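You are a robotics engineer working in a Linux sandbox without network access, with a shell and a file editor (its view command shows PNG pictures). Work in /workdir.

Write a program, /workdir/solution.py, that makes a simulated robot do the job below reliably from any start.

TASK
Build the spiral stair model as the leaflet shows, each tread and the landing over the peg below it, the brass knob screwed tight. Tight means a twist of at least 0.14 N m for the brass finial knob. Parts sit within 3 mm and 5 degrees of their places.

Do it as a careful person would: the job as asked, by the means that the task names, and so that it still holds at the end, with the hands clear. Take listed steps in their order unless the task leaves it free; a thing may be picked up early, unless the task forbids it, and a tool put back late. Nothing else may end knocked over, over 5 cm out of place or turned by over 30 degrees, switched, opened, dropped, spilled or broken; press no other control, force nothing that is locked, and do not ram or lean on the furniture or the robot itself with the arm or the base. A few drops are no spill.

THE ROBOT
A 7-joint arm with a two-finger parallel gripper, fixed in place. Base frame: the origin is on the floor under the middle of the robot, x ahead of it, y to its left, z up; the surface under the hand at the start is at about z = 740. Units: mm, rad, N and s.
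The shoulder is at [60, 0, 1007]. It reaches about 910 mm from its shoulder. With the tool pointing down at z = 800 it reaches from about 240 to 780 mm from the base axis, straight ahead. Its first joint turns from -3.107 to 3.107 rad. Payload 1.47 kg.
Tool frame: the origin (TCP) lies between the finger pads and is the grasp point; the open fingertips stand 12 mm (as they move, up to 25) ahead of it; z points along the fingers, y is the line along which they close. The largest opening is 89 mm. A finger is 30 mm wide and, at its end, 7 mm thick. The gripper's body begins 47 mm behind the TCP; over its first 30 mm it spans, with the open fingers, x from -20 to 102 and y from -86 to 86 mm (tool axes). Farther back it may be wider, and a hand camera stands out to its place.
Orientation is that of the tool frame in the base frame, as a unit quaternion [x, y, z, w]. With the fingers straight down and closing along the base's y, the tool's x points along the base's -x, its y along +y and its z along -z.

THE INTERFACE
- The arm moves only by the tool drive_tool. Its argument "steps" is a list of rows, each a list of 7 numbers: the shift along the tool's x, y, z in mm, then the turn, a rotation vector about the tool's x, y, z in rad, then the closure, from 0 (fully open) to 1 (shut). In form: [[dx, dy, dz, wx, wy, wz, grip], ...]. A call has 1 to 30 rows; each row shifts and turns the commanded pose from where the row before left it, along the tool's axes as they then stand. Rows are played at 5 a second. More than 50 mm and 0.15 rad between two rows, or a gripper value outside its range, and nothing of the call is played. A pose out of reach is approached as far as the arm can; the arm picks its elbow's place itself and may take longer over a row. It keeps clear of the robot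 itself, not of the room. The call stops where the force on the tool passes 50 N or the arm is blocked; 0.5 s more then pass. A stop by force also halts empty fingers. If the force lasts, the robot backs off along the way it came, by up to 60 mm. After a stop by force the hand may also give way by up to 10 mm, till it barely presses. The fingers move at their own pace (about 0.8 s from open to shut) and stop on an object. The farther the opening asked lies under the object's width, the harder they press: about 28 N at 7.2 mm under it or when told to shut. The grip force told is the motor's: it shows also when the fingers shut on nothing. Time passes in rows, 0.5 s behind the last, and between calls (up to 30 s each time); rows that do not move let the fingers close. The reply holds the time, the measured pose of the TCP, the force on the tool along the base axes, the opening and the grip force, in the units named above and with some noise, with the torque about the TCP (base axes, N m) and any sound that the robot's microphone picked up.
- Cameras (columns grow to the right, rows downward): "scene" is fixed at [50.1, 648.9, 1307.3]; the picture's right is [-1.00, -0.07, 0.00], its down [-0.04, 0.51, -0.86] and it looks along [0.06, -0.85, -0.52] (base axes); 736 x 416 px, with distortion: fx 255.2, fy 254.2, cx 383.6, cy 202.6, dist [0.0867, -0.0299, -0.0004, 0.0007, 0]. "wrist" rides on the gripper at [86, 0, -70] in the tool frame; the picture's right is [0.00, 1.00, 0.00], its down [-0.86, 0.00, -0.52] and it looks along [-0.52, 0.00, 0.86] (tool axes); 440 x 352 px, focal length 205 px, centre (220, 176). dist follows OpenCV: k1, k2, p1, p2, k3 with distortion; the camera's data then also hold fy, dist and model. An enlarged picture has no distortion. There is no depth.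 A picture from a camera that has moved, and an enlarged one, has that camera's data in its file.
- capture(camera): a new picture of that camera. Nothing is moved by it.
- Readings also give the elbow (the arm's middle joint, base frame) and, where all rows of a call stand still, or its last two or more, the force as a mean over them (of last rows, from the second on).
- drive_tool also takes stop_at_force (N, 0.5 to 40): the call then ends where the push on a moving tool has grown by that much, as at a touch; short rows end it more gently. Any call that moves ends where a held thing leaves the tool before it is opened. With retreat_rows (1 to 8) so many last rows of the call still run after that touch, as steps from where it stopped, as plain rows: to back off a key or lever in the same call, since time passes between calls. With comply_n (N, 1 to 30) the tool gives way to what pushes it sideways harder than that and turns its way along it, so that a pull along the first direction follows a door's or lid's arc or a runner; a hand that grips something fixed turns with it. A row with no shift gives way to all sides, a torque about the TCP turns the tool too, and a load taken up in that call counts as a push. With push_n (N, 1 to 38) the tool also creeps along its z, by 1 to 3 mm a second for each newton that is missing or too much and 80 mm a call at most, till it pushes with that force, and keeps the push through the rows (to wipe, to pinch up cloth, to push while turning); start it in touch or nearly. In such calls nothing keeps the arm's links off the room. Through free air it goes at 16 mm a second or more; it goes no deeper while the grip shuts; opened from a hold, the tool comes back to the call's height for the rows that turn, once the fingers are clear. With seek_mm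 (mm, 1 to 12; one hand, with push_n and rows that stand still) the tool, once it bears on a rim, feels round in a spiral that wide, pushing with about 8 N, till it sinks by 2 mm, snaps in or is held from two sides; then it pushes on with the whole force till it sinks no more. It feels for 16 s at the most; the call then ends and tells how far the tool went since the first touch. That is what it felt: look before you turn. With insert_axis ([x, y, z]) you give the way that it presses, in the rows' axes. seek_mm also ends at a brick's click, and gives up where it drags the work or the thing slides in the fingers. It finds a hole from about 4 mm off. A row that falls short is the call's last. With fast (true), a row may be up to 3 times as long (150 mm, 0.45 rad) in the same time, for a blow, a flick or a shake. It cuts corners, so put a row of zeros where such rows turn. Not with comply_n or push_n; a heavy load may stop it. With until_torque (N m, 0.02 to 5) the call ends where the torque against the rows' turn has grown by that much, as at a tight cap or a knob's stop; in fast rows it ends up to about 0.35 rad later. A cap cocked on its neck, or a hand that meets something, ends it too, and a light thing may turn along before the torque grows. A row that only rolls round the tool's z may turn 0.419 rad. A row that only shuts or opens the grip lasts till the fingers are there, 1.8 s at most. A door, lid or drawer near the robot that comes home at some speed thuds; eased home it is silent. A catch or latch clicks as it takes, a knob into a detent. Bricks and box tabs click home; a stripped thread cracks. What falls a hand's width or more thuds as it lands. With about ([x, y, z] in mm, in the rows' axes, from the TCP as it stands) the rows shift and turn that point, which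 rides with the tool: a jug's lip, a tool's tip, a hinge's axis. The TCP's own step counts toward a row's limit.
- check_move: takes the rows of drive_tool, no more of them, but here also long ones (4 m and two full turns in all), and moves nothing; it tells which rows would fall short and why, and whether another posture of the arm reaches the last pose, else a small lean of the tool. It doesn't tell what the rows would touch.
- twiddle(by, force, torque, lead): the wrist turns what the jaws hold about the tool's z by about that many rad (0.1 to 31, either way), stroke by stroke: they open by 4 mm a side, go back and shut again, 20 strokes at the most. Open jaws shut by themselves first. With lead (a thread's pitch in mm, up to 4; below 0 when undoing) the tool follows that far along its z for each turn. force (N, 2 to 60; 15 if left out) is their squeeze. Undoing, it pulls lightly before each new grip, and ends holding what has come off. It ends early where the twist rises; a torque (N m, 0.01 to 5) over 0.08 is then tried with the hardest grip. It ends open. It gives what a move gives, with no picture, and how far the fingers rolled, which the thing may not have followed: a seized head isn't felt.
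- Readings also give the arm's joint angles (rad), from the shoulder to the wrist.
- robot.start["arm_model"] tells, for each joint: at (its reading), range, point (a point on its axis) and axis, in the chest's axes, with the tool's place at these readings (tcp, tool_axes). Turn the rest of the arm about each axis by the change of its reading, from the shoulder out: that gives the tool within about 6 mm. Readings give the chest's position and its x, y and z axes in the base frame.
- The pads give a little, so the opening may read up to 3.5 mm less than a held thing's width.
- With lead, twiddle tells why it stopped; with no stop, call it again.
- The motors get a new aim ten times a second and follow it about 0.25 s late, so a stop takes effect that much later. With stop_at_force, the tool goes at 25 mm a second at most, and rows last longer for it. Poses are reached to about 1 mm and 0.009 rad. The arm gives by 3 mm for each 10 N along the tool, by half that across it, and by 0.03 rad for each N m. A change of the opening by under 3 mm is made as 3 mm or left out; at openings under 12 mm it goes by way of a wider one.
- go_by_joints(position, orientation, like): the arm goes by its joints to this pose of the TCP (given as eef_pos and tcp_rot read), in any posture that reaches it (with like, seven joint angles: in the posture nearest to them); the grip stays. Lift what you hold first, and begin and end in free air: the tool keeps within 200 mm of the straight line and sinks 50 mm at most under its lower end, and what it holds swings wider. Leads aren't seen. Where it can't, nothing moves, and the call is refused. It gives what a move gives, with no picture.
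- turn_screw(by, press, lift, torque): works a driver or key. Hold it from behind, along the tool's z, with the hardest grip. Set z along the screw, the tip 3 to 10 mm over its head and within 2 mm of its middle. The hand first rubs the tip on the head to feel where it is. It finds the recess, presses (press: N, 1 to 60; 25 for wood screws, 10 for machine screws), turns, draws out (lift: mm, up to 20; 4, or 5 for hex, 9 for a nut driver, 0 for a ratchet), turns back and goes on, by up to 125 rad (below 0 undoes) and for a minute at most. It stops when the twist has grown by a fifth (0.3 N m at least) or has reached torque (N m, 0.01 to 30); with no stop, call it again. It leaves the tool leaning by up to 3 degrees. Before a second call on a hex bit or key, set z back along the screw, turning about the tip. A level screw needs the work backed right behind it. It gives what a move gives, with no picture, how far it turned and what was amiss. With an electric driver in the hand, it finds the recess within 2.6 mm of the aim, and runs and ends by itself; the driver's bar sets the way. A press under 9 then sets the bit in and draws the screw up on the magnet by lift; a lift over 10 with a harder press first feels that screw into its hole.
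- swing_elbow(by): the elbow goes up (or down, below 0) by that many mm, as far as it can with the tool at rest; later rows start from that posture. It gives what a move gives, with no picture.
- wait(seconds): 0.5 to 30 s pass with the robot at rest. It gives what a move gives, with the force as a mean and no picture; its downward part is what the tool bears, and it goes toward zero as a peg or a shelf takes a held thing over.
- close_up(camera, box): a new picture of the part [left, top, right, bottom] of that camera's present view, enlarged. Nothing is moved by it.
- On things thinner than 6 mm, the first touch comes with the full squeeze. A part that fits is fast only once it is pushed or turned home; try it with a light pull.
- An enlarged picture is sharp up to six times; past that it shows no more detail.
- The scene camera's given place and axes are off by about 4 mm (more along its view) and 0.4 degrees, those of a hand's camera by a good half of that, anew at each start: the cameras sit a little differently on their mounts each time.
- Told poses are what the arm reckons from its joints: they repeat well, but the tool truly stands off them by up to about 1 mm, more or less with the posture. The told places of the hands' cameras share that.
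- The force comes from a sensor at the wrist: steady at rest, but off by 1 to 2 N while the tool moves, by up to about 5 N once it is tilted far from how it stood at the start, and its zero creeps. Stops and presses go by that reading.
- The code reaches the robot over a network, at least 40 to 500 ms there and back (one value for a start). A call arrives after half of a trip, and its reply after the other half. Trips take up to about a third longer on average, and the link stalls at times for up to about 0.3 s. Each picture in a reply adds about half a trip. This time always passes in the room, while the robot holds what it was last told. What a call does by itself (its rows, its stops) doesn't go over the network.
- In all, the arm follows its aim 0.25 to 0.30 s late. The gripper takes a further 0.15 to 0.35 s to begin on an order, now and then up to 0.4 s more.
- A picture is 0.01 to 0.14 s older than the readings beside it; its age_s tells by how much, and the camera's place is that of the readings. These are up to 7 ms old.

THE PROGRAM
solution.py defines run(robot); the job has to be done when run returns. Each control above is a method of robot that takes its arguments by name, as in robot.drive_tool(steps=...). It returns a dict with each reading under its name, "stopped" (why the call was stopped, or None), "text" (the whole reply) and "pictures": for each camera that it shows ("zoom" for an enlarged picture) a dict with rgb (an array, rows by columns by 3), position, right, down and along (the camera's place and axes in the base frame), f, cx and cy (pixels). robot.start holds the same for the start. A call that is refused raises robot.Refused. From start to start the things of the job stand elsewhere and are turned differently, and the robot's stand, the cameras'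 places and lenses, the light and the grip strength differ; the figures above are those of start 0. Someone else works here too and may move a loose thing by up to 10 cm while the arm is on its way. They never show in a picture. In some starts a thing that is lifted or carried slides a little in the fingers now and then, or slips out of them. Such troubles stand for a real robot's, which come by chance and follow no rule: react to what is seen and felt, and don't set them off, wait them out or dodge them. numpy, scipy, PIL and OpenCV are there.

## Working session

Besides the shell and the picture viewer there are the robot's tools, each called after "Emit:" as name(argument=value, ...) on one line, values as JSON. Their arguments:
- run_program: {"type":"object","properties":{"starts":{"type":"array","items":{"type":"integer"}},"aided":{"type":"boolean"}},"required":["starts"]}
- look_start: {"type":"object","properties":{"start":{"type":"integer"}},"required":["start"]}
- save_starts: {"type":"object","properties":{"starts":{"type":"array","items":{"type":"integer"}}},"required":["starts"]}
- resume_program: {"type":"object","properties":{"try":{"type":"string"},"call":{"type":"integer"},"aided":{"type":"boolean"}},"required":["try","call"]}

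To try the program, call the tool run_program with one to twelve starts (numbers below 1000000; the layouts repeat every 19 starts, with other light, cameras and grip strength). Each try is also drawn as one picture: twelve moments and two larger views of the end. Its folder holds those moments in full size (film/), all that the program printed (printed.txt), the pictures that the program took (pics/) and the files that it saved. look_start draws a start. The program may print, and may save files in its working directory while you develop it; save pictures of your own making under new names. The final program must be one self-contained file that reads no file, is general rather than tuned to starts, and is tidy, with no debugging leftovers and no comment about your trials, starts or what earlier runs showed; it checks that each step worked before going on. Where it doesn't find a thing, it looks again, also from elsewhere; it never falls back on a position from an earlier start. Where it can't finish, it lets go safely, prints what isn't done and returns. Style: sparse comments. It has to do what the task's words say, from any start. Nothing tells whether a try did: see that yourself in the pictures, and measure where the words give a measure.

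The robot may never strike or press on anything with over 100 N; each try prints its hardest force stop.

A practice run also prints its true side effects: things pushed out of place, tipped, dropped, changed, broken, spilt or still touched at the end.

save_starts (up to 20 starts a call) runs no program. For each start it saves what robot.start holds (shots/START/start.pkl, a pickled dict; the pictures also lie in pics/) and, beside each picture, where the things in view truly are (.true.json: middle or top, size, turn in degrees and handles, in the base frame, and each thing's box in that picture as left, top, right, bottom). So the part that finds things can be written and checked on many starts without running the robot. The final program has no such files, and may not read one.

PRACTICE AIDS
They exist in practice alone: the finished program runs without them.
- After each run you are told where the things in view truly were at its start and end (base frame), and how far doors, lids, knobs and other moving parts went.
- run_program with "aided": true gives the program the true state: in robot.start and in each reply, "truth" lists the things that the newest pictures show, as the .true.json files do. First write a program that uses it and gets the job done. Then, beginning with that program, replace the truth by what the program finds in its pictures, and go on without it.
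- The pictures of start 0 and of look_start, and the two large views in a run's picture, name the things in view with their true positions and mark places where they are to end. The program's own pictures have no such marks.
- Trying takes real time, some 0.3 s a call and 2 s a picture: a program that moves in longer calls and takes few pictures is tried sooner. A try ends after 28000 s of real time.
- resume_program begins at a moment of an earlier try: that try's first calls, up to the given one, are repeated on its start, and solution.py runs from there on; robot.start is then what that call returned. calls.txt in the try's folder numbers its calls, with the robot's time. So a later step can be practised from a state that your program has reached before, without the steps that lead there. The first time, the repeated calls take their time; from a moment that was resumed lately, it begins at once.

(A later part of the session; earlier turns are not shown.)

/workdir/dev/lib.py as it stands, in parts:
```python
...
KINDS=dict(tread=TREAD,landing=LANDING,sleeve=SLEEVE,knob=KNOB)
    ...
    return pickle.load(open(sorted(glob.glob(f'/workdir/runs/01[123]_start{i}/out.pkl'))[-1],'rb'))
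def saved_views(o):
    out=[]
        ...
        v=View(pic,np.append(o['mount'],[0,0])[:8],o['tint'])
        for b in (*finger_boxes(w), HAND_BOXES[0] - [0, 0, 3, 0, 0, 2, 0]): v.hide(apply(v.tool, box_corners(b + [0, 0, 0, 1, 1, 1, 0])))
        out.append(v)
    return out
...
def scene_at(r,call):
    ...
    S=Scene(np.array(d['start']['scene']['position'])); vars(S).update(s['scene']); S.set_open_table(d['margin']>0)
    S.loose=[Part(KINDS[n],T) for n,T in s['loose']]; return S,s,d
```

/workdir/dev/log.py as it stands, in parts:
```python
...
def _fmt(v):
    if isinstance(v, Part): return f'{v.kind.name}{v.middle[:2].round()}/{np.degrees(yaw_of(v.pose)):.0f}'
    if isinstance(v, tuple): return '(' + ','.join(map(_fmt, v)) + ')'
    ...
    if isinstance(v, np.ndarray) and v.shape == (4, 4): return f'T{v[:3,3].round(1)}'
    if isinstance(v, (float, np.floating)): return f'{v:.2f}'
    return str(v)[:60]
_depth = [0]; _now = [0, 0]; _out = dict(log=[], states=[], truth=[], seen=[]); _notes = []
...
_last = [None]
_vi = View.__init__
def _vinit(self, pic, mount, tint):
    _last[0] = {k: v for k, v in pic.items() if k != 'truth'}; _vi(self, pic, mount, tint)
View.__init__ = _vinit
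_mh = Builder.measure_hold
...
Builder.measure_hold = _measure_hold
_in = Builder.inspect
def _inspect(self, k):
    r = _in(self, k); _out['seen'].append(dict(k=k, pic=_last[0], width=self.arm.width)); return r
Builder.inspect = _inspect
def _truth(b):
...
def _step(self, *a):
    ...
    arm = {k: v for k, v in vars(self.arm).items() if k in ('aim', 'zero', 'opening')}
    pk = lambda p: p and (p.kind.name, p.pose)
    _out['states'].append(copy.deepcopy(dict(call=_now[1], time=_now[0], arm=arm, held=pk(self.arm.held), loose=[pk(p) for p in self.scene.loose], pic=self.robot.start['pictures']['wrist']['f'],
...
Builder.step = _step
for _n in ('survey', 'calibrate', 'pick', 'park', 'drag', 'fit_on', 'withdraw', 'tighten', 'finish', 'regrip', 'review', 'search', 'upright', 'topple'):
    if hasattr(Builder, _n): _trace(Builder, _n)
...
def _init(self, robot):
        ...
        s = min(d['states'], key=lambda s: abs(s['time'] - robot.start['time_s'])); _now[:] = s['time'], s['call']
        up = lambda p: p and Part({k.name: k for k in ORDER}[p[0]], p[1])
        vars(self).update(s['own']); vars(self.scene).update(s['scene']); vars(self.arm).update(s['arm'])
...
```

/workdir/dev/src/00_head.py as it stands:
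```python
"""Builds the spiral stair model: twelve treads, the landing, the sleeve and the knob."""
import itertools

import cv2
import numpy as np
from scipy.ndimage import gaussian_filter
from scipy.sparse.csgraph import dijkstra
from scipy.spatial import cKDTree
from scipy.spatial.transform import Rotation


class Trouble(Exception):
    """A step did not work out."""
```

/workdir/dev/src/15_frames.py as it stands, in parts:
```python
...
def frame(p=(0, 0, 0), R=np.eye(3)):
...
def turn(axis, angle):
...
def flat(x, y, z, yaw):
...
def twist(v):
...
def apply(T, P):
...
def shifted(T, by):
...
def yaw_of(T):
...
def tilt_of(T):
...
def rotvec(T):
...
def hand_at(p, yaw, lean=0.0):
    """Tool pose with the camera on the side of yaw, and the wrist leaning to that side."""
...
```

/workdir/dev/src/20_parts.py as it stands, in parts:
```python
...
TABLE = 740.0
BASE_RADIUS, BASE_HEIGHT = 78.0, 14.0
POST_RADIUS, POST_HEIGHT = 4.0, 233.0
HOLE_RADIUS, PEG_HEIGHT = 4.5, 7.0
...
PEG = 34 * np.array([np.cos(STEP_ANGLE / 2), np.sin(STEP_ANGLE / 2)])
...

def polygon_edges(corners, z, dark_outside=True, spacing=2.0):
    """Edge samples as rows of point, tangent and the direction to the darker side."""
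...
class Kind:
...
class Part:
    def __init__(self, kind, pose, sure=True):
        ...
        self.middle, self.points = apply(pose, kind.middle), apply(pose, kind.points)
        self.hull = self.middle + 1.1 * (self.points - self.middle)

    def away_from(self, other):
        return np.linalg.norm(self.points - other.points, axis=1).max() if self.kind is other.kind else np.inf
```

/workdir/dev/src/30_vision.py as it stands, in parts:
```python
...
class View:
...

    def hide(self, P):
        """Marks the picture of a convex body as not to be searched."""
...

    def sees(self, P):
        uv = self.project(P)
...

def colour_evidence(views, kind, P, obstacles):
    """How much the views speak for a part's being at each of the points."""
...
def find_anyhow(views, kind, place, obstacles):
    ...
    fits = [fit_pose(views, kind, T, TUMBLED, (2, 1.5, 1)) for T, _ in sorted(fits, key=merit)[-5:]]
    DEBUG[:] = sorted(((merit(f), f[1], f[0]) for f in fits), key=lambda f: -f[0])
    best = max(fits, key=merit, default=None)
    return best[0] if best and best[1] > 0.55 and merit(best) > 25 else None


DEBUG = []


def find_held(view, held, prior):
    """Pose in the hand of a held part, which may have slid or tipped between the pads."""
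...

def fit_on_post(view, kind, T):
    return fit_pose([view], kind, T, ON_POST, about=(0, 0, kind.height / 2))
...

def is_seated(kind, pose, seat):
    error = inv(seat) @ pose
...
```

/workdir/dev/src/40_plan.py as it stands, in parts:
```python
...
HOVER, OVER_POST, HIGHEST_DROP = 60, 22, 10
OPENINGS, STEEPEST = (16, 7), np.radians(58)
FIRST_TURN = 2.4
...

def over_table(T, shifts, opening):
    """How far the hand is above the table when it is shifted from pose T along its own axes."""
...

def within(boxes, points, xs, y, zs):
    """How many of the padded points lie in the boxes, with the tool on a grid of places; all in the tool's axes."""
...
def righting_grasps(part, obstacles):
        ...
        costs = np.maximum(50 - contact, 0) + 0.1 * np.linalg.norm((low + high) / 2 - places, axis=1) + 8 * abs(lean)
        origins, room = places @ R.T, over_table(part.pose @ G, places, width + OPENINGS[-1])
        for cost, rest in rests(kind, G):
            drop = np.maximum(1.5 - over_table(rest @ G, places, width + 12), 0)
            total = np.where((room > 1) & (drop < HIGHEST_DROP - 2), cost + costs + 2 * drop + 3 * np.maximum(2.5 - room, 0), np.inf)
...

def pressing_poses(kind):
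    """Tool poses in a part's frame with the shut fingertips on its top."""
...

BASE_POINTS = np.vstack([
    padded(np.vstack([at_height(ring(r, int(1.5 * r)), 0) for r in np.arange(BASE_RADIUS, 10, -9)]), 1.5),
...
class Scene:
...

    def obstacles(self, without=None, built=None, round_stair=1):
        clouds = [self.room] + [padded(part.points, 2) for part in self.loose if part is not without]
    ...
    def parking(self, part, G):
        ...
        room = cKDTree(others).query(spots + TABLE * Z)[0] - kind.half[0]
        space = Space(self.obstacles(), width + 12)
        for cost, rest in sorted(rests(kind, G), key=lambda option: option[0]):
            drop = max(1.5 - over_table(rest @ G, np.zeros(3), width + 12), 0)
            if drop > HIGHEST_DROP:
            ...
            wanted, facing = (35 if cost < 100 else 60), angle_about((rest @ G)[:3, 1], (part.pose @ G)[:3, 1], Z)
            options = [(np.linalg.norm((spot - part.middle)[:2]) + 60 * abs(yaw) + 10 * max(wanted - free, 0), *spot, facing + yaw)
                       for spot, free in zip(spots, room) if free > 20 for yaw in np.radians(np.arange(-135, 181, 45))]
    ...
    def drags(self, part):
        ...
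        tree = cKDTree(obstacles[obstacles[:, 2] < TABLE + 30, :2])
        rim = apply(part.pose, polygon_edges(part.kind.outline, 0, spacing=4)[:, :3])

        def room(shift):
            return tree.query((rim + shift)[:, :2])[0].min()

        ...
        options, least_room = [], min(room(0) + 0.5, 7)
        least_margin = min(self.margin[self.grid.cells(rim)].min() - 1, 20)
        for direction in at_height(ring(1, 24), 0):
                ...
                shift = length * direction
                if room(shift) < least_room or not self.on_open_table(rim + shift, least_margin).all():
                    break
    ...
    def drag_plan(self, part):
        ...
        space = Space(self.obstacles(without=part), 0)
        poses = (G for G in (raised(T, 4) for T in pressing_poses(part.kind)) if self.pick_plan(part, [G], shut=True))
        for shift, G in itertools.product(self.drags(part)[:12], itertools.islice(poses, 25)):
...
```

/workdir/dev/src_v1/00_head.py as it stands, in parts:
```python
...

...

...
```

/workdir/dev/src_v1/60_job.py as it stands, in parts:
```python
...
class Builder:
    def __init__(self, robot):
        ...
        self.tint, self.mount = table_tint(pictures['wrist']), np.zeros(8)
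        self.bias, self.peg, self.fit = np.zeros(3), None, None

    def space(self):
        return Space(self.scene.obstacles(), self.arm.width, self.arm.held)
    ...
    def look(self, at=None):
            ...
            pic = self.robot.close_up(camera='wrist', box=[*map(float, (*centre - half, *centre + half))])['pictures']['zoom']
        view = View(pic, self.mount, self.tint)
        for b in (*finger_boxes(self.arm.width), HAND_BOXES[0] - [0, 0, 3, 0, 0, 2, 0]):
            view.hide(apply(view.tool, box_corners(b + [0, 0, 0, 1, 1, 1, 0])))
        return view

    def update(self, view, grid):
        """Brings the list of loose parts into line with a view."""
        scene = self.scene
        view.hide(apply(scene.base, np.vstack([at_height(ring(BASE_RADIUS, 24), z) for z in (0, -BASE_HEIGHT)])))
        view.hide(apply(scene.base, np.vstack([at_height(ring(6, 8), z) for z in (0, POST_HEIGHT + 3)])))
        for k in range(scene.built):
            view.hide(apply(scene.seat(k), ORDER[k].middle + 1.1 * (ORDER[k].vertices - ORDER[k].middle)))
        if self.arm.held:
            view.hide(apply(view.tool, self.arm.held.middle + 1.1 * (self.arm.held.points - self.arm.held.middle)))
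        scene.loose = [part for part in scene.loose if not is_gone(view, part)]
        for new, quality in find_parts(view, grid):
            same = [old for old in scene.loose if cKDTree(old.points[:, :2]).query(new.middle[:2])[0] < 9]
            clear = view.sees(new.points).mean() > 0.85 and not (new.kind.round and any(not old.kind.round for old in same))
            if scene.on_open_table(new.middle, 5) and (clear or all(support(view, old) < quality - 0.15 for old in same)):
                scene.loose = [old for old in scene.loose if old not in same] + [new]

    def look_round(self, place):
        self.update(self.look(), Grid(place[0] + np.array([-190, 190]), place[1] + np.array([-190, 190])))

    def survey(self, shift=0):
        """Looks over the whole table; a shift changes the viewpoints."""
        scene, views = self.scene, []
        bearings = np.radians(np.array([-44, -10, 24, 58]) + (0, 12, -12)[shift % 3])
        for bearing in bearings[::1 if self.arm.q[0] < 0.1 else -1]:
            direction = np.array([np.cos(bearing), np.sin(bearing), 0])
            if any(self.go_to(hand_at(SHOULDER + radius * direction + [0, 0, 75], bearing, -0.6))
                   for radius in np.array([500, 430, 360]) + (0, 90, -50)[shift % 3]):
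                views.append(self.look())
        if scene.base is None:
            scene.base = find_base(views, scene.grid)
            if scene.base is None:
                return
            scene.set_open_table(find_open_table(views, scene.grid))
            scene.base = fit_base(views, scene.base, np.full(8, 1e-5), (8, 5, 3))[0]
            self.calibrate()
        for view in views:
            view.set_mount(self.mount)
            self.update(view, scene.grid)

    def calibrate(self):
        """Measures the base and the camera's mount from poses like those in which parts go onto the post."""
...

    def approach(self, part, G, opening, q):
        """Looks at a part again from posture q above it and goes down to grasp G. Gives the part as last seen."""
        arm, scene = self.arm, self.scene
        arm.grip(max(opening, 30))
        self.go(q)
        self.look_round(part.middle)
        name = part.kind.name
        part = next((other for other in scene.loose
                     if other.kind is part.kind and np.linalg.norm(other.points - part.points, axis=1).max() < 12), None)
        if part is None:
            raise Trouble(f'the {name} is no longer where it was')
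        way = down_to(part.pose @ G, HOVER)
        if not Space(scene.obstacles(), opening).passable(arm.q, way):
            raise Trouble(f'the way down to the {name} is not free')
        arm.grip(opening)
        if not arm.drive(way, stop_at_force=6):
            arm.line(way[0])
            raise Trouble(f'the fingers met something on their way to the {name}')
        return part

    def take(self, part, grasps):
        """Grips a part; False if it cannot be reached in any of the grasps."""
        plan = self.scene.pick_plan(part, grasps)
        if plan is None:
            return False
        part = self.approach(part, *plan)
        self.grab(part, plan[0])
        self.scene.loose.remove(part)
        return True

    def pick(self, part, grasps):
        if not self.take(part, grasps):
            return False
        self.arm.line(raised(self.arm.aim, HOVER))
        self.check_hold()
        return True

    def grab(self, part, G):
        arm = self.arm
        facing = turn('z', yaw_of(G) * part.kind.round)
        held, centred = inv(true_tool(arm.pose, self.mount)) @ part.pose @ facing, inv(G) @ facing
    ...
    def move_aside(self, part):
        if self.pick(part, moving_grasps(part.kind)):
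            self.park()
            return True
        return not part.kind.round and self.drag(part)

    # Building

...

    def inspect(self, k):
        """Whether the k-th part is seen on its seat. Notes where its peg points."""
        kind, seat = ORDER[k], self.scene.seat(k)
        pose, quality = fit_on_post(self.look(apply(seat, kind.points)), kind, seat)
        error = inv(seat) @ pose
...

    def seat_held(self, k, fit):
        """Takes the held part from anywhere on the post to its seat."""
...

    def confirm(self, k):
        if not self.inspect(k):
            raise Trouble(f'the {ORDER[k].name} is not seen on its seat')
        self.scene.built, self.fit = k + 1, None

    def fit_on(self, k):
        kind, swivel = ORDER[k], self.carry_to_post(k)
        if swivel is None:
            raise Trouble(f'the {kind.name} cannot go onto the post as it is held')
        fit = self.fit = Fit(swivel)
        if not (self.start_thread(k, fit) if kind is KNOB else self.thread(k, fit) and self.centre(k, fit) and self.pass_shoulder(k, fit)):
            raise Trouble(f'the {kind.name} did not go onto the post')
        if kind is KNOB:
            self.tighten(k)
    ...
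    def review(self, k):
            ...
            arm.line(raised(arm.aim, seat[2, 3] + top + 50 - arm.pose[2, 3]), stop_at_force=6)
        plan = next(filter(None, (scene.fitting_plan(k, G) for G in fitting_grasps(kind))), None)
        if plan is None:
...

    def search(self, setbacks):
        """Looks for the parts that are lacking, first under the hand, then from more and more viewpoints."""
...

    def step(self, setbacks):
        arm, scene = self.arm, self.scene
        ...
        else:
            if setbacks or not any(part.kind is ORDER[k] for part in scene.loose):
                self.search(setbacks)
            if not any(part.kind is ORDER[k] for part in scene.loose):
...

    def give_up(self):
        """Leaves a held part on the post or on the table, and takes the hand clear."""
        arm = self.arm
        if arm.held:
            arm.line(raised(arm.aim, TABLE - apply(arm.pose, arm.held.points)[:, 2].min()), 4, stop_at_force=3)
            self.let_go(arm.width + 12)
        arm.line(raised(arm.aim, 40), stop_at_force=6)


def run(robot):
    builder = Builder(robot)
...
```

```bash
cd /workdir; python - <<'E'
import re
def edit(p, pairs):
    s=open(p).read()
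    for a,b in pairs:
        assert s.count(a)==1,(p,a,s.count(a))
        s=s.replace(a,b)
    open(p,'w').write(s)
def cut(p,a,b,new):
    s=open(p).read(); i=s.index(a); j=s.index(b,i); open(p,'w').write(s[:i]+new+s[j:])

edit('dev/src/00_head.py',[("import itertools\n","import copy\nimport itertools\n")])
edit('dev/src/20_parts.py',[('''def polygon_edges(''','''def cylinder(radius, low, high):
    return np.vstack([at_height(ring(radius, 24), z) for z in (low, high)])


def polygon_edges(''')])
V='dev/src/30_vision.py'
cut(V,"    def hide(self, P):","    def sees",'''    def without(self, bodies):
        """A copy in which the pictures of some convex bodies are not searched."""
        view = copy.copy(self)
        view.free = self.free.copy()
        for P in bodies:
            if ((P - self.eye) @ self.pose[:3, 2]).min() > 5:
                cv2.fillConvexPoly(view.free, cv2.convexHull(np.round(self.project(P)).astype(np.int32)), 0)
        return view

''')
edit(V,[("    DEBUG[:] = sorted(((merit(f), f[1], f[0]) for f in fits), key=lambda f: -f[0])\n",""),("DEBUG = []\n\n\n",""),("best[1] > 0.55 and","best[1] > 0.5 and"),
('''def colour_evidence''','''def find_patches(view, grid, kind):
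    """Places and areas of the patches that have the colour of a kind of part."""
    mask = view.colours(grid.at(TABLE + 12))[kind.colour].astype(np.uint8)
    return [(grid.place(*centre[::-1]), stats[4]) for _, stats, centre in blobs(cv2.morphologyEx(mask, cv2.MORPH_OPEN, disc(10)), 130)]


def colour_evidence''')])
cut(V,"def fit_on_post","def is_seated",'''def fit_on_post(views, kind, T):
    return fit_pose(views, kind, T, ON_POST, about=(0, 0, kind.height / 2))


def find_on_post(views, kind, seat, top):
    """Pose of a part that hangs anywhere on the post above its seat, or None."""
    yaws = [0] if kind.round else np.radians(np.arange(0, 360, 6))
    guesses = [seat @ flat(0, 0, height, yaw) for height in np.arange(0, top, 5) for yaw in yaws]
    P = np.array([apply(T, kind.middle + 0.85 * (kind.points - kind.middle)) for T in guesses])
    cover = np.mean([view.colours(P)[kind.colour] for view in views], (0, 2))
    fits = [fit_on_post(views, kind, guesses[i]) for i in np.argsort(-cover)[:20] if cover[i] > 0.3]
    pose, quality = max((fit for fit in fits if fit[0][2, 3] > seat[2, 3] - 6), key=lambda fit: fit[1], default=(None, 0))
    return pose if quality > 0.5 else None


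''')
P='dev/src/40_plan.py'
cut(P,"def over_table","def within",'''def over_table(T, width):
    """How far the hand is above the table, as it holds or is about to hold something so wide."""
    boxes = np.vstack([hand_boxes(width), finger_boxes(width + OPENINGS[-1])])
    return (apply(T, boxes[:, :3])[:, 2] - boxes[:, 3:6] @ np.abs(T[2, :3])).min() - TABLE


''')
edit(P,[("origins, room = places @ R.T, over_table(part.pose @ G, places, width + OPENINGS[-1])","origins = places @ R.T\n        room = over_table(part.pose @ G, width) + origins @ up"),
("over_table(rest @ G, places, width + 12), 0)","over_table(rest @ G, width) - origins @ rest[2, :3], 0)"),
("over_table(rest @ G, np.zeros(3), width + 12)","over_table(rest @ G, width)"),
("space = Space(self.obstacles(), width + 12)","space = Space(self.obstacles(), width + RELEASE)"),
("OPENINGS, STEEPEST = (16, 7), np.radians(58)","OPENINGS, RELEASE, STEEPEST = (16, 7), 18, np.radians(58)"),
("options = [(np.linalg.norm((spot - part.middle)[:2]) + 60","options = [(abs(np.linalg.norm((spot - part.middle)[:2]) - 110) + 60"),
("pressing_poses(part.kind))","pressing_poses(part))"),
("        rim = apply(part.pose, polygon_edges(part.kind.outline, 0, spacing=4)[:, :3])\n",""),
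("tree.query((rim + shift)[:, :2])","tree.query((part.points + shift)[:, :2])"),
("self.grid.cells(rim)]","self.grid.cells(part.points)]"),("self.on_open_table(rim + shift,","self.on_open_table(part.points + shift,"),
("        poses = (G for G in (raised(T, 4) for T in pressing_poses(part)) if self.pick_plan(part, [G], shut=True))","        poses = (G for G in (inv(part.pose) @ raised(T, 4) for T in pressing_poses(part)) if self.pick_plan(part, [G], shut=True))"),
('''    def obstacles(self, without''','''    def bodies(self, with_base):
        """The post, the stair or else the mark for it, and perhaps the base, as convex bodies."""
        stair = [Part(ORDER[k], self.seat(k)).hull for k in range(self.built)] or [apply(self.base, 1.05 * at_height(MARK, 0))]
        base = [apply(self.base, cylinder(BASE_RADIUS, -BASE_HEIGHT, 0))]
        return [apply(self.base, cylinder(6, 0, POST_HEIGHT + 3)), *stair, *base * with_base]

    def obstacles(self, without'''),
])
cut(P,"def pressing_poses","BASE_POINTS",'''def pressing_poses(part):
    """Tool poses with the shut fingertips on the top of a flat part."""
    kind = part.kind
    spots = apply(part.pose, [(x, kind.middle[1] * (x > 20), kind.middle[2]) for x in ((58, 14, 70) if kind is TREAD else (48, 66, 14))])
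    spots[:, 2] = [part.points[np.linalg.norm((part.points - spot)[:, :2], axis=1) < 11, 2].max() for spot in spots]
    return [hand_at(spot, yaw_of(part.pose) + facing, lean) @ frame((-15 * np.sign(lean), 0, -fingertip(0)))
            for lean in np.radians([0, -20, -35, -45, -52]) for spot in spots for facing in np.radians(np.arange(0, 360, 30))]


''')
J='dev/src/60_job.py'
edit(J,[("        self.bias, self.peg, self.fit = np.zeros(3), None, None\n","        self.bias, self.peg, self.fit = np.zeros(3), None, None\n        self.dropped, self.examined = False, []\n"),
('''        view = View(pic, self.mount, self.tint)
        for b in (*finger_boxes(self.arm.width), HAND_BOXES[0] - [0, 0, 3, 0, 0, 2, 0]):
            view.hide(apply(view.tool, box_corners(b + [0, 0, 0, 1, 1, 1, 0])))
        return view
''','''        view, hand = View(pic, self.mount, self.tint), (*finger_boxes(self.arm.width), HAND_BOXES[0] - [0, 0, 3, 0, 0, 2, 0])
        return view.without(apply(view.tool, box_corners(b + [0, 0, 0, 1, 1, 1, 0])) for b in hand)
''')])
cut(J,"    def update(self","    def calibrate",'''    def update(self, view, grid):
        """Brings the list of loose parts into line with a view. After a drop, a part that looks upright may not be."""
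        scene, held = self.scene, self.arm.held
        view = view.without(scene.bodies(True) + ([apply(view.tool, held.hull)] if held else []))
        scene.loose = [part for part in scene.loose if not is_gone(view, part)]
        view = view.without(part.hull for part in scene.loose if not part.upright)
        for new, quality in find_parts(view, grid):
            same = [old for old in scene.loose if old.upright and cKDTree(old.points[:, :2]).query(new.middle[:2])[0] < 9]
            clear = view.sees(new.points).mean() > 0.85 and not (new.kind.round and any(not old.kind.round for old in same))
            if scene.on_open_table(new.middle, 5) and (clear or all(support(view, old) < quality - 0.15 for old in same)):
                new.sure = (not self.dropped or (quality > 0.8 and not new.kind.round)
                            or any(old.sure and old.away_from(new) < 12 for old in same))
                scene.loose = [old for old in scene.loose if old not in same] + [new]

    def look_round(self, place):
        self.update(self.look(), Grid(place[0] + np.array([-190, 190]), place[1] + np.array([-190, 190])))

    def look_from_all_sides(self, place, radius, height):
        views = []
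        for q in self.scene.viewpoints(place):
            self.go(q)
            self.arm.grip(OPEN)
            views.append(self.look(place + cylinder(radius, -height / 2, height / 2)))
        return views

    def examine(self, kind, place):
        """Looks for a part that lies near a place in any attitude."""
        scene, place = self.scene, np.append(place[:2], TABLE + 20)
        views = self.look_from_all_sides(place, kind.half[0] + 33, 40)
        scene.loose = [part for part in scene.loose if part.sure or np.linalg.norm((part.middle - place)[:2]) > 1]
        known = scene.bodies(kind is SLEEVE) + [part.hull for part in scene.loose if part.kind is kind and part.sure]
        pose = find_anyhow([view.without(known) for view in views], kind, place, scene.obstacles()) if views else None
        self.examined.append(place[:2])
        if pose is not None:
            found = Part(kind, settled(kind, pose))
            scene.loose = [part for part in scene.loose if part.sure or np.linalg.norm(part.middle - found.middle) > 25] + [found]

    def clear_doubts(self):
        while any(not part.sure for part in self.scene.loose):
            part = next(part for part in self.scene.loose if not part.sure)
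            self.examine(part.kind, part.middle)

    def find_stray(self, views, kind):
        """Examines the largest patches of a lacking part's colour that no known thing explains."""
        scene = self.scene
        known = scene.bodies(kind is SLEEVE) + [part.hull for part in scene.loose]
        patches = [patch for view in views for patch in find_patches(view.without(known), scene.grid, kind) if scene.on_open_table(patch[0], 0)]
        for _ in range(min(len(patches), 2)):
            if kind in scene.lacking():
                place, _ = min(patches, key=lambda patch: (sum(np.linalg.norm(patch[0] - old) < 30 for old in self.examined), -patch[1]))
                self.examine(kind, place)

    def survey(self, shift):
        """Views of the whole table; a shift changes the viewpoints. The first survey also measures the base."""
        scene, views = self.scene, []
        bearings = np.radians(np.array([-44, -10, 24, 58]) + (0, 12, -12)[shift % 3])
        for bearing in bearings[::1 if self.arm.q[0] < 0.1 else -1]:
            direction = np.array([np.cos(bearing), np.sin(bearing), 0])
            if any(self.go_to(hand_at(SHOULDER + radius * direction + [0, 0, 75], bearing, -0.6))
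                   for radius in np.array([500, 430, 360]) + (0, 90, -50)[shift % 3]):
                views.append(self.look())
        if scene.base is None:
            scene.base = find_base(views, scene.grid)
            if scene.base is None:
                raise Trouble('the base is not in sight')
            scene.set_open_table(find_open_table(views, scene.grid))
            scene.base = fit_base(views, scene.base, np.full(8, 1e-5), (8, 5, 3))[0]
            self.calibrate()
            for view in views:
                view.set_mount(self.mount)
        return views

    def search(self, setbacks):
        """Looks for the parts that are lacking, first under the hand, then from more and more viewpoints."""
        scene = self.scene
        for n in range(scene.base is None, 4):
            if scene.lacking():
                views = self.survey(setbacks + n - 1) if n else [self.look()]
                for view in views:
                    self.update(view, scene.grid)
                self.clear_doubts()
                for kind in scene.lacking():
                    self.find_stray(views, kind)

''')
s=open(J).read(); i=s.rindex("    def search(self"); j=s.index("    def step(self"); open(J,'w').write(s[:i]+s[j:])
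cut(J,"    def approach(self","    # Building",'''    def approach(self, part, G, opening, q):
        """Looks at a part again from posture q above it and goes down to grasp G. Gives the part as last seen."""
        arm, scene, name = self.arm, self.scene, part.kind.name
        arm.grip(max(opening, 30))
        self.go(q)
        self.look_round(part.middle)
        part = next((other for other in scene.loose if other.away_from(part) < 12), None)
        if part is None:
            raise Trouble(f'the {name} is no longer where it was')
        way = down_to(part.pose @ G, HOVER)
        if not Space(scene.obstacles(), opening).passable(arm.q, way):
            raise Trouble(f'the way down to the {name} is not free')
        arm.grip(opening)
        part.sure = False
        if not arm.drive(way, stop_at_force=6):
            arm.line(way[0])
            raise Trouble(f'the fingers met something on their way to the {name}')
        return part

    def take(self, part, G, opening, q):
        arm, kind = self.arm, part.kind
        part = self.approach(part, G, opening, q)
        off = inv(part.pose @ G) @ true_tool(arm.pose, self.mount)
        held = Part(kind, inv(G @ twist([off[0, 3], 0, off[2, 3], 0, rotvec(off)[1], 0])) @ turn('z', yaw_of(G) * kind.round))
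        arm.grip(0)
        if abs(arm.width - held.width + 1) > 3:
            self.let_go(opening)
            raise Trouble(f'the fingers did not close on the {kind.name}')
        arm.held = held
        self.scene.loose.remove(part)

    def pick(self, part, plan):
        self.take(part, *plan)
        self.arm.line(down_to(self.arm.aim, HOVER)[0])
        self.check_hold()

    def check_hold(self):
        arm = self.arm
        if arm.held and arm.width < arm.held.width - 5:
            name, arm.held, self.dropped = arm.held.kind.name, None, True
            raise Trouble(f'the {name} slipped out of the fingers')

    def measure_hold(self, prior=HELD):
        """Finds the held part in the fingers; gives how far it is from where it was thought to be."""
        arm, before = self.arm, self.arm.held
        view = self.look(apply(arm.pose, before.points))
        pose, quality = find_held(view, before, prior)
        if quality < 0.6 and prior is not HELD:
            pose, quality = max((pose, quality + 0.1), find_held(view, before, HELD), key=lambda fit: fit[1])
        if quality < 0.4:
            arm.rest()
            self.check_hold()
            raise Trouble(f'the {before.kind.name} has moved in the fingers')
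        arm.held = Part(before.kind, pose)
        return arm.held.away_from(before)

    def let_go(self, opening, way=None):
        self.arm.held = None
        self.arm.grip(opening)
        self.arm.drive(way or down_to(self.arm.aim, HOVER)[-2::-1])

    def park(self):
        """Puts the held part down at a free place within easy reach, as nearly upright as the grasp allows."""
        arm, scene, held = self.arm, self.scene, self.arm.held
        for _ in range(4):
            plan = scene.parking(Part(held.kind, arm.pose @ held.pose), inv(held.pose))
            if plan is None:
                break
            parked, T, q = plan
            self.go(q)
            self.look_round(parked.middle)
            if cKDTree(scene.obstacles()[:, :3]).query(parked.points)[0].min() > 14:
                if arm.line(raised(T, 12), stop_at_force=6):
                    arm.line(raised(T, -min(over_table(T, held.width) - 0.5, 6)), 1.5, stop_at_force=3)
                self.check_hold()
                parked.sure = parked.sure and arm.pose[2, 3] < T[2, 3] + 3
                self.let_go(held.width + RELEASE)
                scene.loose.append(parked)
                return parked
        raise Trouble(f'there is no free place for the {held.kind.name}')

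    def drag(self, part):
        """Slides a flat part over the table under the shut fingertips; False if that cannot be done."""
        arm, scene = self.arm, self.scene
        plan = scene.drag_plan(part)
        if plan is None:
            return False
        shift, G, q = plan
        part = self.approach(part, G, 0, q)
        if arm.line(raised(arm.aim, -9 if part.upright else -13), 1, stop_at_force=3):
            self.let_go(0)
            raise Trouble(f'the fingertips did not find the {part.kind.name}')
        arm.line(raised(arm.aim, -1.2))
        start = arm.pose
        arm.line(shifted(arm.aim, shift), 5, stop_at_force=10)
        scene.loose[scene.loose.index(part)] = Part(part.kind, shifted(part.pose, (arm.pose - start)[:3, 3] * [1, 1, 0]), part.upright)
        self.let_go(0)
        arm.grip(30)
        self.look_round(part.middle + shift / 2)
        return True

    def move_aside(self, part):
        """Moves a part to a better place or, if it has tumbled, a step nearer to upright; False if that cannot be done."""
        plan = self.scene.pick_plan(part, moving_grasps(part.kind)) if part.upright else self.scene.righting_plan(part)
        if plan is None:
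            return not part.kind.round and self.drag(part)
        self.pick(part, plan)
        self.park()
        return True

''')
edit(J,[("fit_on_post(self.look(apply(seat, kind.points)), kind, seat)","fit_on_post([self.look(apply(seat, kind.points))], kind, seat)")])
cut(J,"        plan = next(filter(None, (scene.fitting_plan(k, G) for G in fitting_grasps(kind))), None)","    def step(self",'''        views = self.look_from_all_sides(seat[:3, 3] + top / 2 * Z, 20 if kind.round else 85, top + 30)
        pose = find_on_post(views, kind, seat, top + 4) if views else None
        if pose is None:
            self.fit, self.dropped = None, True
        elif kind is not KNOB and is_seated(kind, pose, seat):
            self.note_seated(k, pose)
        else:
            self.regrip(k, Part(kind, pose))

    def regrip(self, k, part):
        scene, seat = self.scene, self.scene.seat(k)
        part = Part(part.kind, raised(seat, (part.pose - seat)[2, 3]) if part.kind.round else part.pose)
        scene.loose.append(part)
        try:
            plan = scene.pick_plan(part, fitting_grasps(part.kind))
            if plan is None:
                raise Trouble(f'the {part.kind.name} on the post cannot be reached')
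            self.take(part, *plan)
        finally:
            scene.loose = [other for other in scene.loose if other is not part]
        self.fit = Fit(0, yaw_of(inv(seat) @ self.held_pose()))
        if part.kind is KNOB:
            self.tighten(k)
            self.confirm(k)

    def fit_next(self, setbacks):
        """Fits the next part, or first frees one that has tumbled, is in the way or is about to be out of reach."""
        scene, k = self.scene, self.scene.built
        parts = sorted(scene.loose, key=lambda part: (part.upright, scene.from_post(part)))
        wanted = [part for part in parts if part.kind is ORDER[k] and part.upright]
        grasps = [G for G in fitting_grasps(ORDER[k]) if ORDER[k].round or scene.fitting_plan(k, G)]
        plans = ((part, scene.pick_plan(part, grasps)) for part in np.roll(wanted, -(setbacks // 2)))
        choice, plan = next((option for option in plans if option[1]), (None, None))
        awkward = [part for part in parts if part is not choice
                   and not (part.upright and scene.pick_plan(part, fitting_grasps(part.kind), k + 1))]
        awkward += [part for part in scene.crowding(k) if part is not choice and part not in awkward]
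        awkward += [part for part in wanted if grasps and choice is None and part not in awkward]
        in_the_way = [other for part in awkward for other in parts
                      if other not in awkward and np.linalg.norm(other.middle - part.middle) < 115]
        if any(self.move_aside(part) for part in awkward + in_the_way):
            return
        if choice is None:
            raise Trouble(f'no {ORDER[k].name} can be reached')
        self.pick(choice, plan)
        self.fit_on(k)

''')
edit(J,[("            self.park()\n        elif self.fit:","            self.park().sure = False\n        elif self.fit:"),
("        else:\n            if setbacks or not any","        else:\n            self.clear_doubts()\n            if setbacks or not any")])
cut(J,"    def inspect(self","    def seat_held","")
cut(J,"    def confirm(self","    def fit_on(self",'''    def confirm(self, k):
        kind, seat = ORDER[k], self.scene.seat(k)
        pose, quality = fit_on_post([self.look(apply(seat, kind.points))], kind, seat)
        print('    seen', (inv(seat) @ pose)[:3, 3], np.degrees(rotvec(inv(seat) @ pose)), round(quality, 2))
        if quality < 0.55 or not is_seated(kind, pose, seat):
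            raise Trouble(f'the {kind.name} is not seen on its seat')
        self.note_seated(k, pose)

    def note_seated(self, k, pose):
        self.peg = pose[:3, :3] @ [*PEG, ORDER[k].height / 2 + PEG_HEIGHT] * [1, 1, 0]
        self.scene.built, self.fit = k + 1, None

''')
edit('dev/src/20_parts.py',[("        self.hull = self.middle + 1.1 * (self.points - self.middle)\n","        self.hull = self.middle + 1.1 * (self.points - self.middle)\n        self.width = kind.width_along(pose[1, :3])\n")])
E
grep -n "def review" -A22 dev/src/60_job.py; grep -n "\.hide(" dev/*.py | cut -c1-80
```

```text
500:    def review(self, k):
501-        """Looks at the stack after trouble there. A part left on the post is finished or taken off again."""
502-        arm, scene, kind = self.arm, self.scene, ORDER[k]
503-        seat, top = scene.seat(k), scene.tip_height(k)
504-        arm.grip(kind.width + 12)
505-        if np.linalg.norm((arm.pose - seat)[:2, 3]) < 85 and arm.pose[2, 3] < seat[2, 3] + top + 50:
506-            arm.line(raised(arm.aim, seat[2, 3] + top + 50 - arm.pose[2, 3]), stop_at_force=6)
507-        views = self.look_from_all_sides(seat[:3, 3] + top / 2 * Z, 20 if kind.round else 85, top + 30)
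508-        pose = find_on_post(views, kind, seat, top + 4) if views else None
509-        if pose is None:
510-            self.fit, self.dropped = None, True
511-        elif kind is not KNOB and is_seated(kind, pose, seat):
512-            self.note_seated(k, pose)
513-        else:
514-            self.regrip(k, Part(kind, pose))
515-
516-    def regrip(self, k, part):
517-        scene, seat = self.scene, self.scene.seat(k)
518-        part = Part(part.kind, raised(seat, (part.pose - seat)[2, 3]) if part.kind.round else part.pose)
519-        scene.loose.append(part)
520-        try:
521-            plan = scene.pick_plan(part, fitting_grasps(part.kind))
522-            if plan is None:
dev/lib.py:22:        for b in (*finger_boxes(w), HAND_BOXES[0] - [0, 0, 3, 0, 0
dev/t_any.py:14:        for b in (*finger_boxes(89), HAND_BOXES[0] - [0, 0, 3, 0
dev/t_any.py:15:        v.hide(apply(S.base, np.vstack([at_height(ring(6, 8), z)
dev/t_any.py:16:        if kind is SLEEVE: v.hide(apply(S.base, np.vstack([at_he
dev/t_any.py:18:            if p.kind is kind: v.hide(hull(p))
dev/t_det.py:10:    for b in finger_boxes(89): v.hide(apply(v.tool,box_corners(b
dev/t_det.py:13:        v.hide(apply(B,np.vstack([at_height(ring(79,24),0),at_he
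dev/t_det.py:14:        v.hide(apply(B,np.vstack([at_height(ring(7,8),0),at_heig
dev/t_hold.py:5:    for b in (*finger_boxes(h['width']), HAND_BOXES[0] - [0, 0, 
```

```bash
cd /workdir; cat > dev/ed.py <<'E'
def edit(p, pairs):
    s=open(p).read()
    for a,b in pairs:
        assert s.count(a)==1,(p,a,s.count(a))
        s=s.replace(a,b)
    open(p,'w').write(s)
def cut(p,a,b,new):
    s=open(p).read(); i=s.index(a); j=s.index(b,i); open(p,'w').write(s[:i]+new+s[j:])
V,P,A,J,K='dev/src/30_vision.py','dev/src/40_plan.py','dev/src/50_arm.py','dev/src/60_job.py','dev/src/20_parts.py'
E
python - <<'E'
import sys; sys.path.insert(0,'dev')
from ed import *
edit(K,[("        self.width = kind.width_along(pose[1, :3])\n",'''
    @property
    def width(self):
        """The width between the pads, for a part whose pose is given in the tool's frame."""
        return self.kind.width_along(self.pose[1, :3])
''')])
edit(J,[('''            self.fit, self.dropped = None, True
''','''            self.fit, self.dropped = None, self.dropped or kind in scene.lacking()
            if views and 0 < k <= ORDER.index(LANDING):
                below, quality = fit_on_post(views, TREAD, scene.seat(k - 1))
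                if quality > 0.5:
                    self.note_seated(k - 1, below)
''')])
cut(J,"    def give_up(self","def run(robot)",'''    def give_up(self):
        """Leaves a held part on the post or on the table, and takes the hand clear."""
        arm = self.arm
        if arm.held:
            arm.line(raised(arm.aim, TABLE - 5 - apply(arm.pose, arm.held.points)[:, 2].min()), 4, stop_at_force=4)
            self.let_go(arm.width + 12)
        arm.line(raised(arm.aim, 40), stop_at_force=6)


''')
edit('dev/log.py',[("_in = Builder.inspect\ndef _inspect(self, k):\n    r = _in(self, k); _out['seen'].append(dict(k=k, pic=_last[0], width=self.arm.width)); return r\nBuilder.inspect = _inspect",
"""_in = Builder.confirm
def _inspect(self, k):
    try: return _in(self, k)
    finally: _out['seen'].append(dict(k=k, pic=_last[0], width=self.arm.width))
Builder.confirm = _inspect
_fa = find_anyhow; _pics = []
def find_anyhow(views, kind, place, obstacles):
    T = _fa(views, kind, place, obstacles)
    _out.setdefault('exams', []).append(dict(call=_now[1], kind=kind.name, place=place, pose=T, pics=_pics[-len(views):], free=[v.free for v in views], obstacles=obstacles))
    near = ''
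    if 'truth' in _b[0].robot.start:
        t = _b[0].robot.capture(camera='wrist')['truth']; t = t['things'] if isinstance(t, dict) else t
        near = [(x['centre'], x.get('tilt', 0)) for x in t if kind.name in x['name'] and np.linalg.norm(x['centre'][:2] - place[:2]) < 70]
    print('  ' * _depth[0] + f'found n{len(views)}', None if T is None else (apply(T, kind.middle + [0, 0, 3.5 * (kind is TREAD)]).round(1), round(np.degrees(tilt_of(T)))), 'true', near)
    return T
_fp = find_on_post
def find_on_post(views, kind, seat, top):
    T = _fp(views, kind, seat, top)
    _out.setdefault('posts', []).append(dict(call=_now[1], kind=kind.name, seat=seat, top=top, pose=T, pics=_pics[-len(views):]))
    print('  ' * _depth[0] + f'on post n{len(views)}', None if T is None else ((inv(seat) @ T)[:3, 3], np.degrees(rotvec(inv(seat) @ T))))
    return T"""),
("_vi(self, pic, mount, tint)\n","_vi(self, pic, mount, tint); _pics[:] = _pics[-3:] + _last\n"),
("pk = lambda p: p and (p.kind.name, p.pose)","pk = lambda p: p and (p.kind.name, p.pose, p.sure)"),
("[p[0]], p[1])","[p[0]], *p[1:])"),
("'search', 'upright', 'topple'","'examine'"),
("{np.degrees(yaw_of(v.pose)):.0f}'","{np.degrees(yaw_of(v.pose)):.0f}' + ('' if v.upright else f'/t{np.degrees(tilt_of(v.pose)):.0f}') + '?' * (not v.sure)\n    if isinstance(v, Kind): return v.name"),
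("    if isinstance(v, (float,","    if isinstance(v, np.ndarray): return str(v.round(0)) if len(v) < 4 else ''\n    if isinstance(v, (float,"),
])
edit('dev/lib.py',[("[Part(KINDS[n],T) for n,T in s['loose']]","[Part(KINDS[n],*T) for n,*T in s['loose']]"),
("        for b in (*finger_boxes(w), HAND_BOXES[0] - [0, 0, 3, 0, 0, 2, 0]): v.hide(apply(v.tool, box_corners(b + [0, 0, 0, 1, 1, 1, 0])))\n","        v=handless(v,w)\n"),
("def saved_views","def handless(v,w): return v.without(apply(v.tool, box_corners(b + [0, 0, 0, 1, 1, 1, 0])) for b in (*finger_boxes(w), HAND_BOXES[0] - [0, 0, 3, 0, 0, 2, 0]))\ndef saved_views")])
E
cat > dev/inj.py <<'E'


# dev only: lets go of carried parts at chance moments
_inj = dict(rng=None, ks=None, armed=False)
_ctp = Builder.carry_to_post
def _carry(self, k):
    if _inj['rng'] is None:
        _inj['rng'] = np.random.default_rng(int(abs(self.scene.base[0, 3]) * 1000))
        _inj['ks'] = set(_inj['rng'].choice(12, 3, replace=False)) | {_inj['rng'].integers(12, 15)}
    _inj['armed'] = k in _inj['ks'] and not globals().get('NO_DROPS'); _inj['ks'].discard(k)
    return _ctp(self, k)
Builder.carry_to_post = _carry
_go = Builder.go
def _go2(self, q):
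    if _inj['armed'] and self.arm.held:
        _inj['armed'] = False; arm = self.arm
        way = [arm.q] + self.space().route(arm.q, q)
        s = np.cumsum([0] + [np.linalg.norm(LEVERS * (a - b)) for a, b in zip(way, way[1:])]); u = _inj['rng'].uniform(0.15, 0.97) * s[-1]
        for p, t in zip(way[1:], s[1:]):
            if t < u: arm.swing(p)
        arm.swing(np.array([np.interp(u, s, c) for c in np.array(way).T]))
        arm.grip(arm.held.width + 14); arm.rest(); arm.grip(0)
        print('DROP', arm.held.kind.name, apply(arm.pose, arm.held.middle).round(), 'post', self.scene.base[:3, 3].round())
        _notes.append('DROP'); self.check_hold()
    return _go(self, q)
Builder.go = _go2
E
bash dev/build.sh dev/log.py dev/inj.py; python -m pyflakes dev/src/60_job.py 2>/dev/null | grep -v "undefined name" ; cat dev/src/*.py > /tmp/s.py; python -m pyflakes /tmp/s.py
```

```text
2056 solution.py
python3.13: No module named pyflakes
```

Emit:
run_program(starts=[0,1], aided=true)

```text
start 0: the program ran to its end; ended at 2154 s after 1205 calls; force stops 0; side effects: none; picture: runs/032_start0/film.png
truly, at the start (base frame, mm): stair tread middle [539.0, 191.0, 751.0], turned 22.0 degrees; stair tread middle [518.0, -79.0, 751.0], turned 118.0 degrees; stair tread middle [711.0, 226.0, 751.0], turned -124.0 degrees; stair tread middle [454.0, -202.0, 751.0], turned 92.0 degrees; stair tread middle [449.0, 443.0, 751.0], turned -29.0 degrees; stair tread middle [471.0, 39.0, 751.0], turned 125.0 degrees; stair tread middle [470.0, 317.0, 751.0], turned 56.0 degrees; stair tread middle [738.0, -82.0, 751.0], turned 2.0 degrees; stair tread middle [580.0, 413.0, 751.0], turned -14.0 degrees; stair tread middle [715.0, -315.0, 751.0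], turned -70.0 degrees; stair tread middle [580.0, 318.0, 751.0], turned 151.0 degrees; stair tread middle [627.0, -180.0, 751.0], turned 31.0 degrees; stair landing middle [547.0, -407.0, 747.0], turned 24.0 degrees; newel sleeve middle [740.0, 63.0, 754.0], turned -36.0 degrees; brass finial knob middle [687.0, 88.0, 750.0], turned 20.0 degrees
truly, at the end (base frame, mm): stair tread middle [609.0, 82.0, 795.0], turned 83.0 degrees; stair tread middle [622.0, 78.0, 780.0], turned 59.0 degrees; stair tread middle [583.0, 75.0, 824.0], turned 131.0 degrees; stair tread middle [575.0, 64.0, 839.0], turned 155.0 degrees; stair tread middle [608.0, 17.0, 914.0], turned -84.0 degrees; stair tread middle [594.0, 18.0, 899.0], turned -109.0 degrees; stair tread middle [572.0, 51.0, 854.0], turned 179.0 degrees; stair tread middle [582.0, 26.0, 884.0], turned -133.0 degrees; stair tread middle [574.0, 37.0, 869.0], turned -157.0 degrees; stair tread middle [621.0, 21.0, 930.0], turned -60.0 degrees; stair tread middle [595.0, 81.0, 809.0], turned 107.0 degrees; stair tread middle [632.0, 69.0, 765.0], turned 35.0 degrees; stair landing middle [639.0, 40.0, 941.0], turned -37.0 degrees; newel sleeve middle [565.0, 79.0, 856.0], turned -156.0 degrees; brass finial knob middle [628.0, 232.0, 750.0], turned 20.0 degrees
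built 13 k0@62 the tread slipped out of the fingers; DROP; k0@89 the tread slipped out of the fingers; k0@135 the tread slipped out of the fingers; k0@144 it found no way there; nothing moved; k0@169 the tread slipped out of the fingers; k0@200 the tread slipped out of the fingers; DROP; k3@456 the tread slipped out of the fingers; k3@531 the tread slipped out of the fingers; DROP; k4@598 the tread slipped out of the fingers; k7@732 the tread slipped out of the fingers; k7@752 the tread slipped out of the fingers; DROP; k13@997 the sleeve slipped out of the fingers; k13@1047 it found no way there; noth
13 yaw -0.9 -0.9 -0.9 -0.9 -0.9 -0.9 -0.9 -0.9 -0.9 -0.9 0.1 0.1 -0.9 maxpos 1.9

start 1: the program ran to its end; ended at 4056 s after 2471 calls; force stops 0; side effects: none; picture: runs/032_start1/film.png
truly, at the start (base frame, mm): stair tread middle [742.0, 203.0, 751.0], turned -61.0 degrees; stair tread middle [702.0, -127.0, 751.0], turned 177.0 degrees; stair tread middle [501.0, -51.0, 751.0], turned -98.0 degrees; stair tread middle [500.0, -422.0, 751.0], turned -1.0 degrees; stair tread middle [693.0, 94.0, 751.0], turned 16.0 degrees; stair tread middle [463.0, -272.0, 751.0], turned 105.0 degrees; stair tread middle [516.0, 303.0, 751.0], turned 141.0 degrees; stair tread middle [613.0, -321.0, 751.0], turned 52.0 degrees; stair tread middle [439.0, 183.0, 751.0], turned 154.0 degrees; stair tread middle [546.0, -168.0, 751.0], turned 90.0 degrees; stair tread middle [407.0, 4.0, 751.0], turned -110.0 degrees; stair tread middle [733.0, -45.0, 751.0], turned 91.0 degrees; stair landing middle [745.0, -270.0, 747.0], turned 169.0 degrees; newel sleeve middle [821.0, 30.0, 754.0], turned 119.0 degrees; brass finial knob middle [597.0, 152.0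, 750.0], turned 145.0 degrees
truly, at the end (base frame, mm): stair tread middle [582.0, -75.0, 884.0], turned -132.0 degrees; stair tread middle [583.0, -25.0, 824.0], turned 131.0 degrees; stair tread middle [632.0, -31.0, 765.0], turned 35.0 degrees; stair tread middle [594.0, -82.0, 899.0], turned -109.0 degrees; stair tread middle [607.0, -84.0, 915.0], turned -86.0 degrees; stair tread middle [575.0, -37.0, 839.0], turned 156.0 degrees; stair tread middle [155.0, 42.0, 60.0], turned 116.0 degrees; stair tread middle [572.0, -50.0, 853.0], turned -179.0 degrees; stair tread middle [575.0, -64.0, 869.0], turned -155.0 degrees; stair tread middle [609.0, -18.0, 795.0], turned 82.0 degrees; stair tread middle [595.0, -19.0, 809.0], turned 107.0 degrees; stair tread middle [622.0, -22.0, 780.0], turned 59.0 degrees; newel sleeve middle [677.0, 160.0, 754.0], turned 118.0 degrees; brass finial knob middle [597.0, 152.0, 750.0], turned 145.0 degrees
built 11 k2@172 the fingers did not close on the tread; DROP; k3@253 the tread slipped out of the fingers; DROP; k9@618 the tread slipped out of the fingers; DROP; k10@829 the tread slipped out of the fingers; k10@847 it found no way there; nothing moved; k10@1123 it found no way there; nothing moved; k10@1268 it found no way there; nothing moved; k11@1566 no tread is in sight; k11@1694 no tread is in sight; k11@1824 no tread is in sight; k11@1953 no tread is in sight; k11@2076 no tread is in sight; k11@2190 no tread is in sight; k11@2336 no tread is in sight; k11@2457 no tread is in sight
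11 yaw -1.0 -1.0 -2.0 -1.0 -1.0 -0.0 1.0 1.0 -0.0 -1.0 -2.0 maxpos 2.5
```

```bash
cd /workdir; cat > dev/tr.sh <<'E'
# usage: tr.sh run from to  : short trace between two call numbers
awk -v a=${2:-0} -v b=${3:-99999} '{ if (match($0,/@[0-9]+/)) c=substr($0,RSTART+1,RLENGTH-1)+0; if (c>=a && c<=b) print }' runs/$1/trace.txt | grep -v -E '^ +(probe|pressed|walls|shoulder|rubbed|load|peg|back|seat|seen|knob|pull|! (fit_on|pick|park|examine|survey)) ?' | grep -v -E '^(step|Setback: the .* slipped|DROPX)' | sed -e 's/the commanded pose is now the measured one//' -e 's/ [0-9]*s$//' | cut -c1-150
E
bash dev/tr.sh 032_start0 40 260;  bash dev/tr.sh 032_start0 990 1205
```

```text
> pick tread[739. -83.]/1 (T[33.   0.  27.3],44,) @43
> park  @48
< park tread[ 532. -296.]/2
> pick tread[ 715. -315.]/-70 (T[16.   0.  27.3],44,) @55
> park  @61
  # go_by_joints @62: the held thing left the tool;  F=[0.2, 1.5, 0.5] w=0.0 z=837.3 
> pick tread[ 629. -379.]/-63 (T[33.   0.  27.3],44,) @64
> park  @70
< park tread[ 436. -392.]/-64
> pick tread[471.  39.]/125 (T[68.9  0.  29.2],44,) @77
> fit_on 0 @83
  # SOUND @87 thud
DROP tread [474.  40. 959.] post [606.  50. 754.]
> examine tread [462. 116. 748.] @91
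  found n4 (array([464.2, 117. , 748.1]), 161) true [([464.0, 117.0, 748.0], 161)]
> pick tread[463. 117.]/99/t161 (T[ 23.1   0.  -19. ],44,) @101
> park  @107
< park tread[364. 184.]/-81/t90?
> examine tread [364. 184. 787.] @115
  found n4 (array([365.5, 180.3, 787. ]), 90) true [([365.0, 180.0, 787.0], 90)]
> pick tread[365. 184.]/63/t90 (T[18.2  0.  26.1],44,) @126
> park  @132
  # drive_tool @135: stopped in row 3: the held thing left the tool;  F=[0.1, 0.1, -0.7] w=0.0 z=781.3 
> examine tread [230. 297.] @137
Setback: it found no way there; nothing moved.
> examine sleeve [745.  62. 754.] @146
  found n4 (array([740.3,  63.3, 754.1]), 0) true [([740.0, 63.0, 754.0], 0)]
> pick tread[711. 226.]/-126 (T[68.9  0.  29.2],44,) @157
> fit_on 0 @164
  # drive_tool @169: stopped in row 2: the held thing left the tool;  F=[-0.1, 0.2, 0.0] w=0.0 z=1018.9 
  # SOUND @169 thud
> review 0 @170
  on post n4 None
> examine tread [726. 238. 747.] @184
  found n4 (array([728. , 244.1, 748.2]), 160) true [([727.0, 244.0, 748.0], 161)]
> pick tread[728. 245.]/-17/t160 (T[ 14.7  -0.  -19.2],44,) @193
> park  @199
  # go_by_joints @200: the held thing left the tool;  F=[2.0, 0.5, 3.8] w=0.0 z=974.0 
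  # SOUND @200 thud
> examine tread [ 235. -243.] @202
  found n4 None true []
> survey 6 @213
< survey [4]
> examine sleeve [741.  63. 754.] @221
  found n4 (array([740.1,  63.3, 753.9]), 0) true [([740.0, 63.0, 754.0], 0)]
> examine tread [ 255. -617.] @231
  found n4 None true []
> examine tread [430. 211.] @242
  found n4 (array([429.4, 208.8, 748.3]), 161) true [([429.0, 209.0, 748.0], 161)]
> pick tread[429. 210.]/42/t161 (T[ 33.1   0.  -18.7],44,) @253
  # SOUND @995 thud
DROP sleeve [ 556.   85. 1153.] post [606.  50. 754.]
> examine sleeve [ 719. -638.] @999
  found n2 None true []
> examine sleeve [609. 142.] @1006
  found n4 None true []
> survey 1 @1017
< survey [4]
> survey 2 @1025
< survey [4]
> examine sleeve [ 752. -650.] @1033
  found n2 None true []
> examine sleeve [609. -42.] @1039
Setback: it found no way there; nothing moved.
> examine sleeve [652. 203.] @1049
  found n4 None true []
> survey 2 @1062
< survey [4]
> examine sleeve [609. -42.] @1070
Setback: it found no way there; nothing moved.
> examine sleeve [652. 203.] @1079
  found n4 None true []
> survey 3 @1088
< survey [4]
> examine sleeve [230. 294.] @1096
  found n4 None true []
> examine sleeve [ 232. -237.] @1106
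  found n4 None true []
> survey 4 @1115
< survey [4]
> survey 5 @1123
< survey [4]
> examine sleeve [605. -43. 754.] @1131
Setback: it found no way there; nothing moved.
> examine sleeve [605. -43. 754.] @1138
Setback: it found no way there; nothing moved.
> examine sleeve [605. -43. 754.] @1146
Setback: it found no way there; nothing moved.
> examine sleeve [605. -43. 754.] @1154
Setback: it found no way there; nothing moved.
> examine sleeve [605. -43. 754.] @1162
Setback: it found no way there; nothing moved.
Not done, still to be fitted: sleeve, knob.
```

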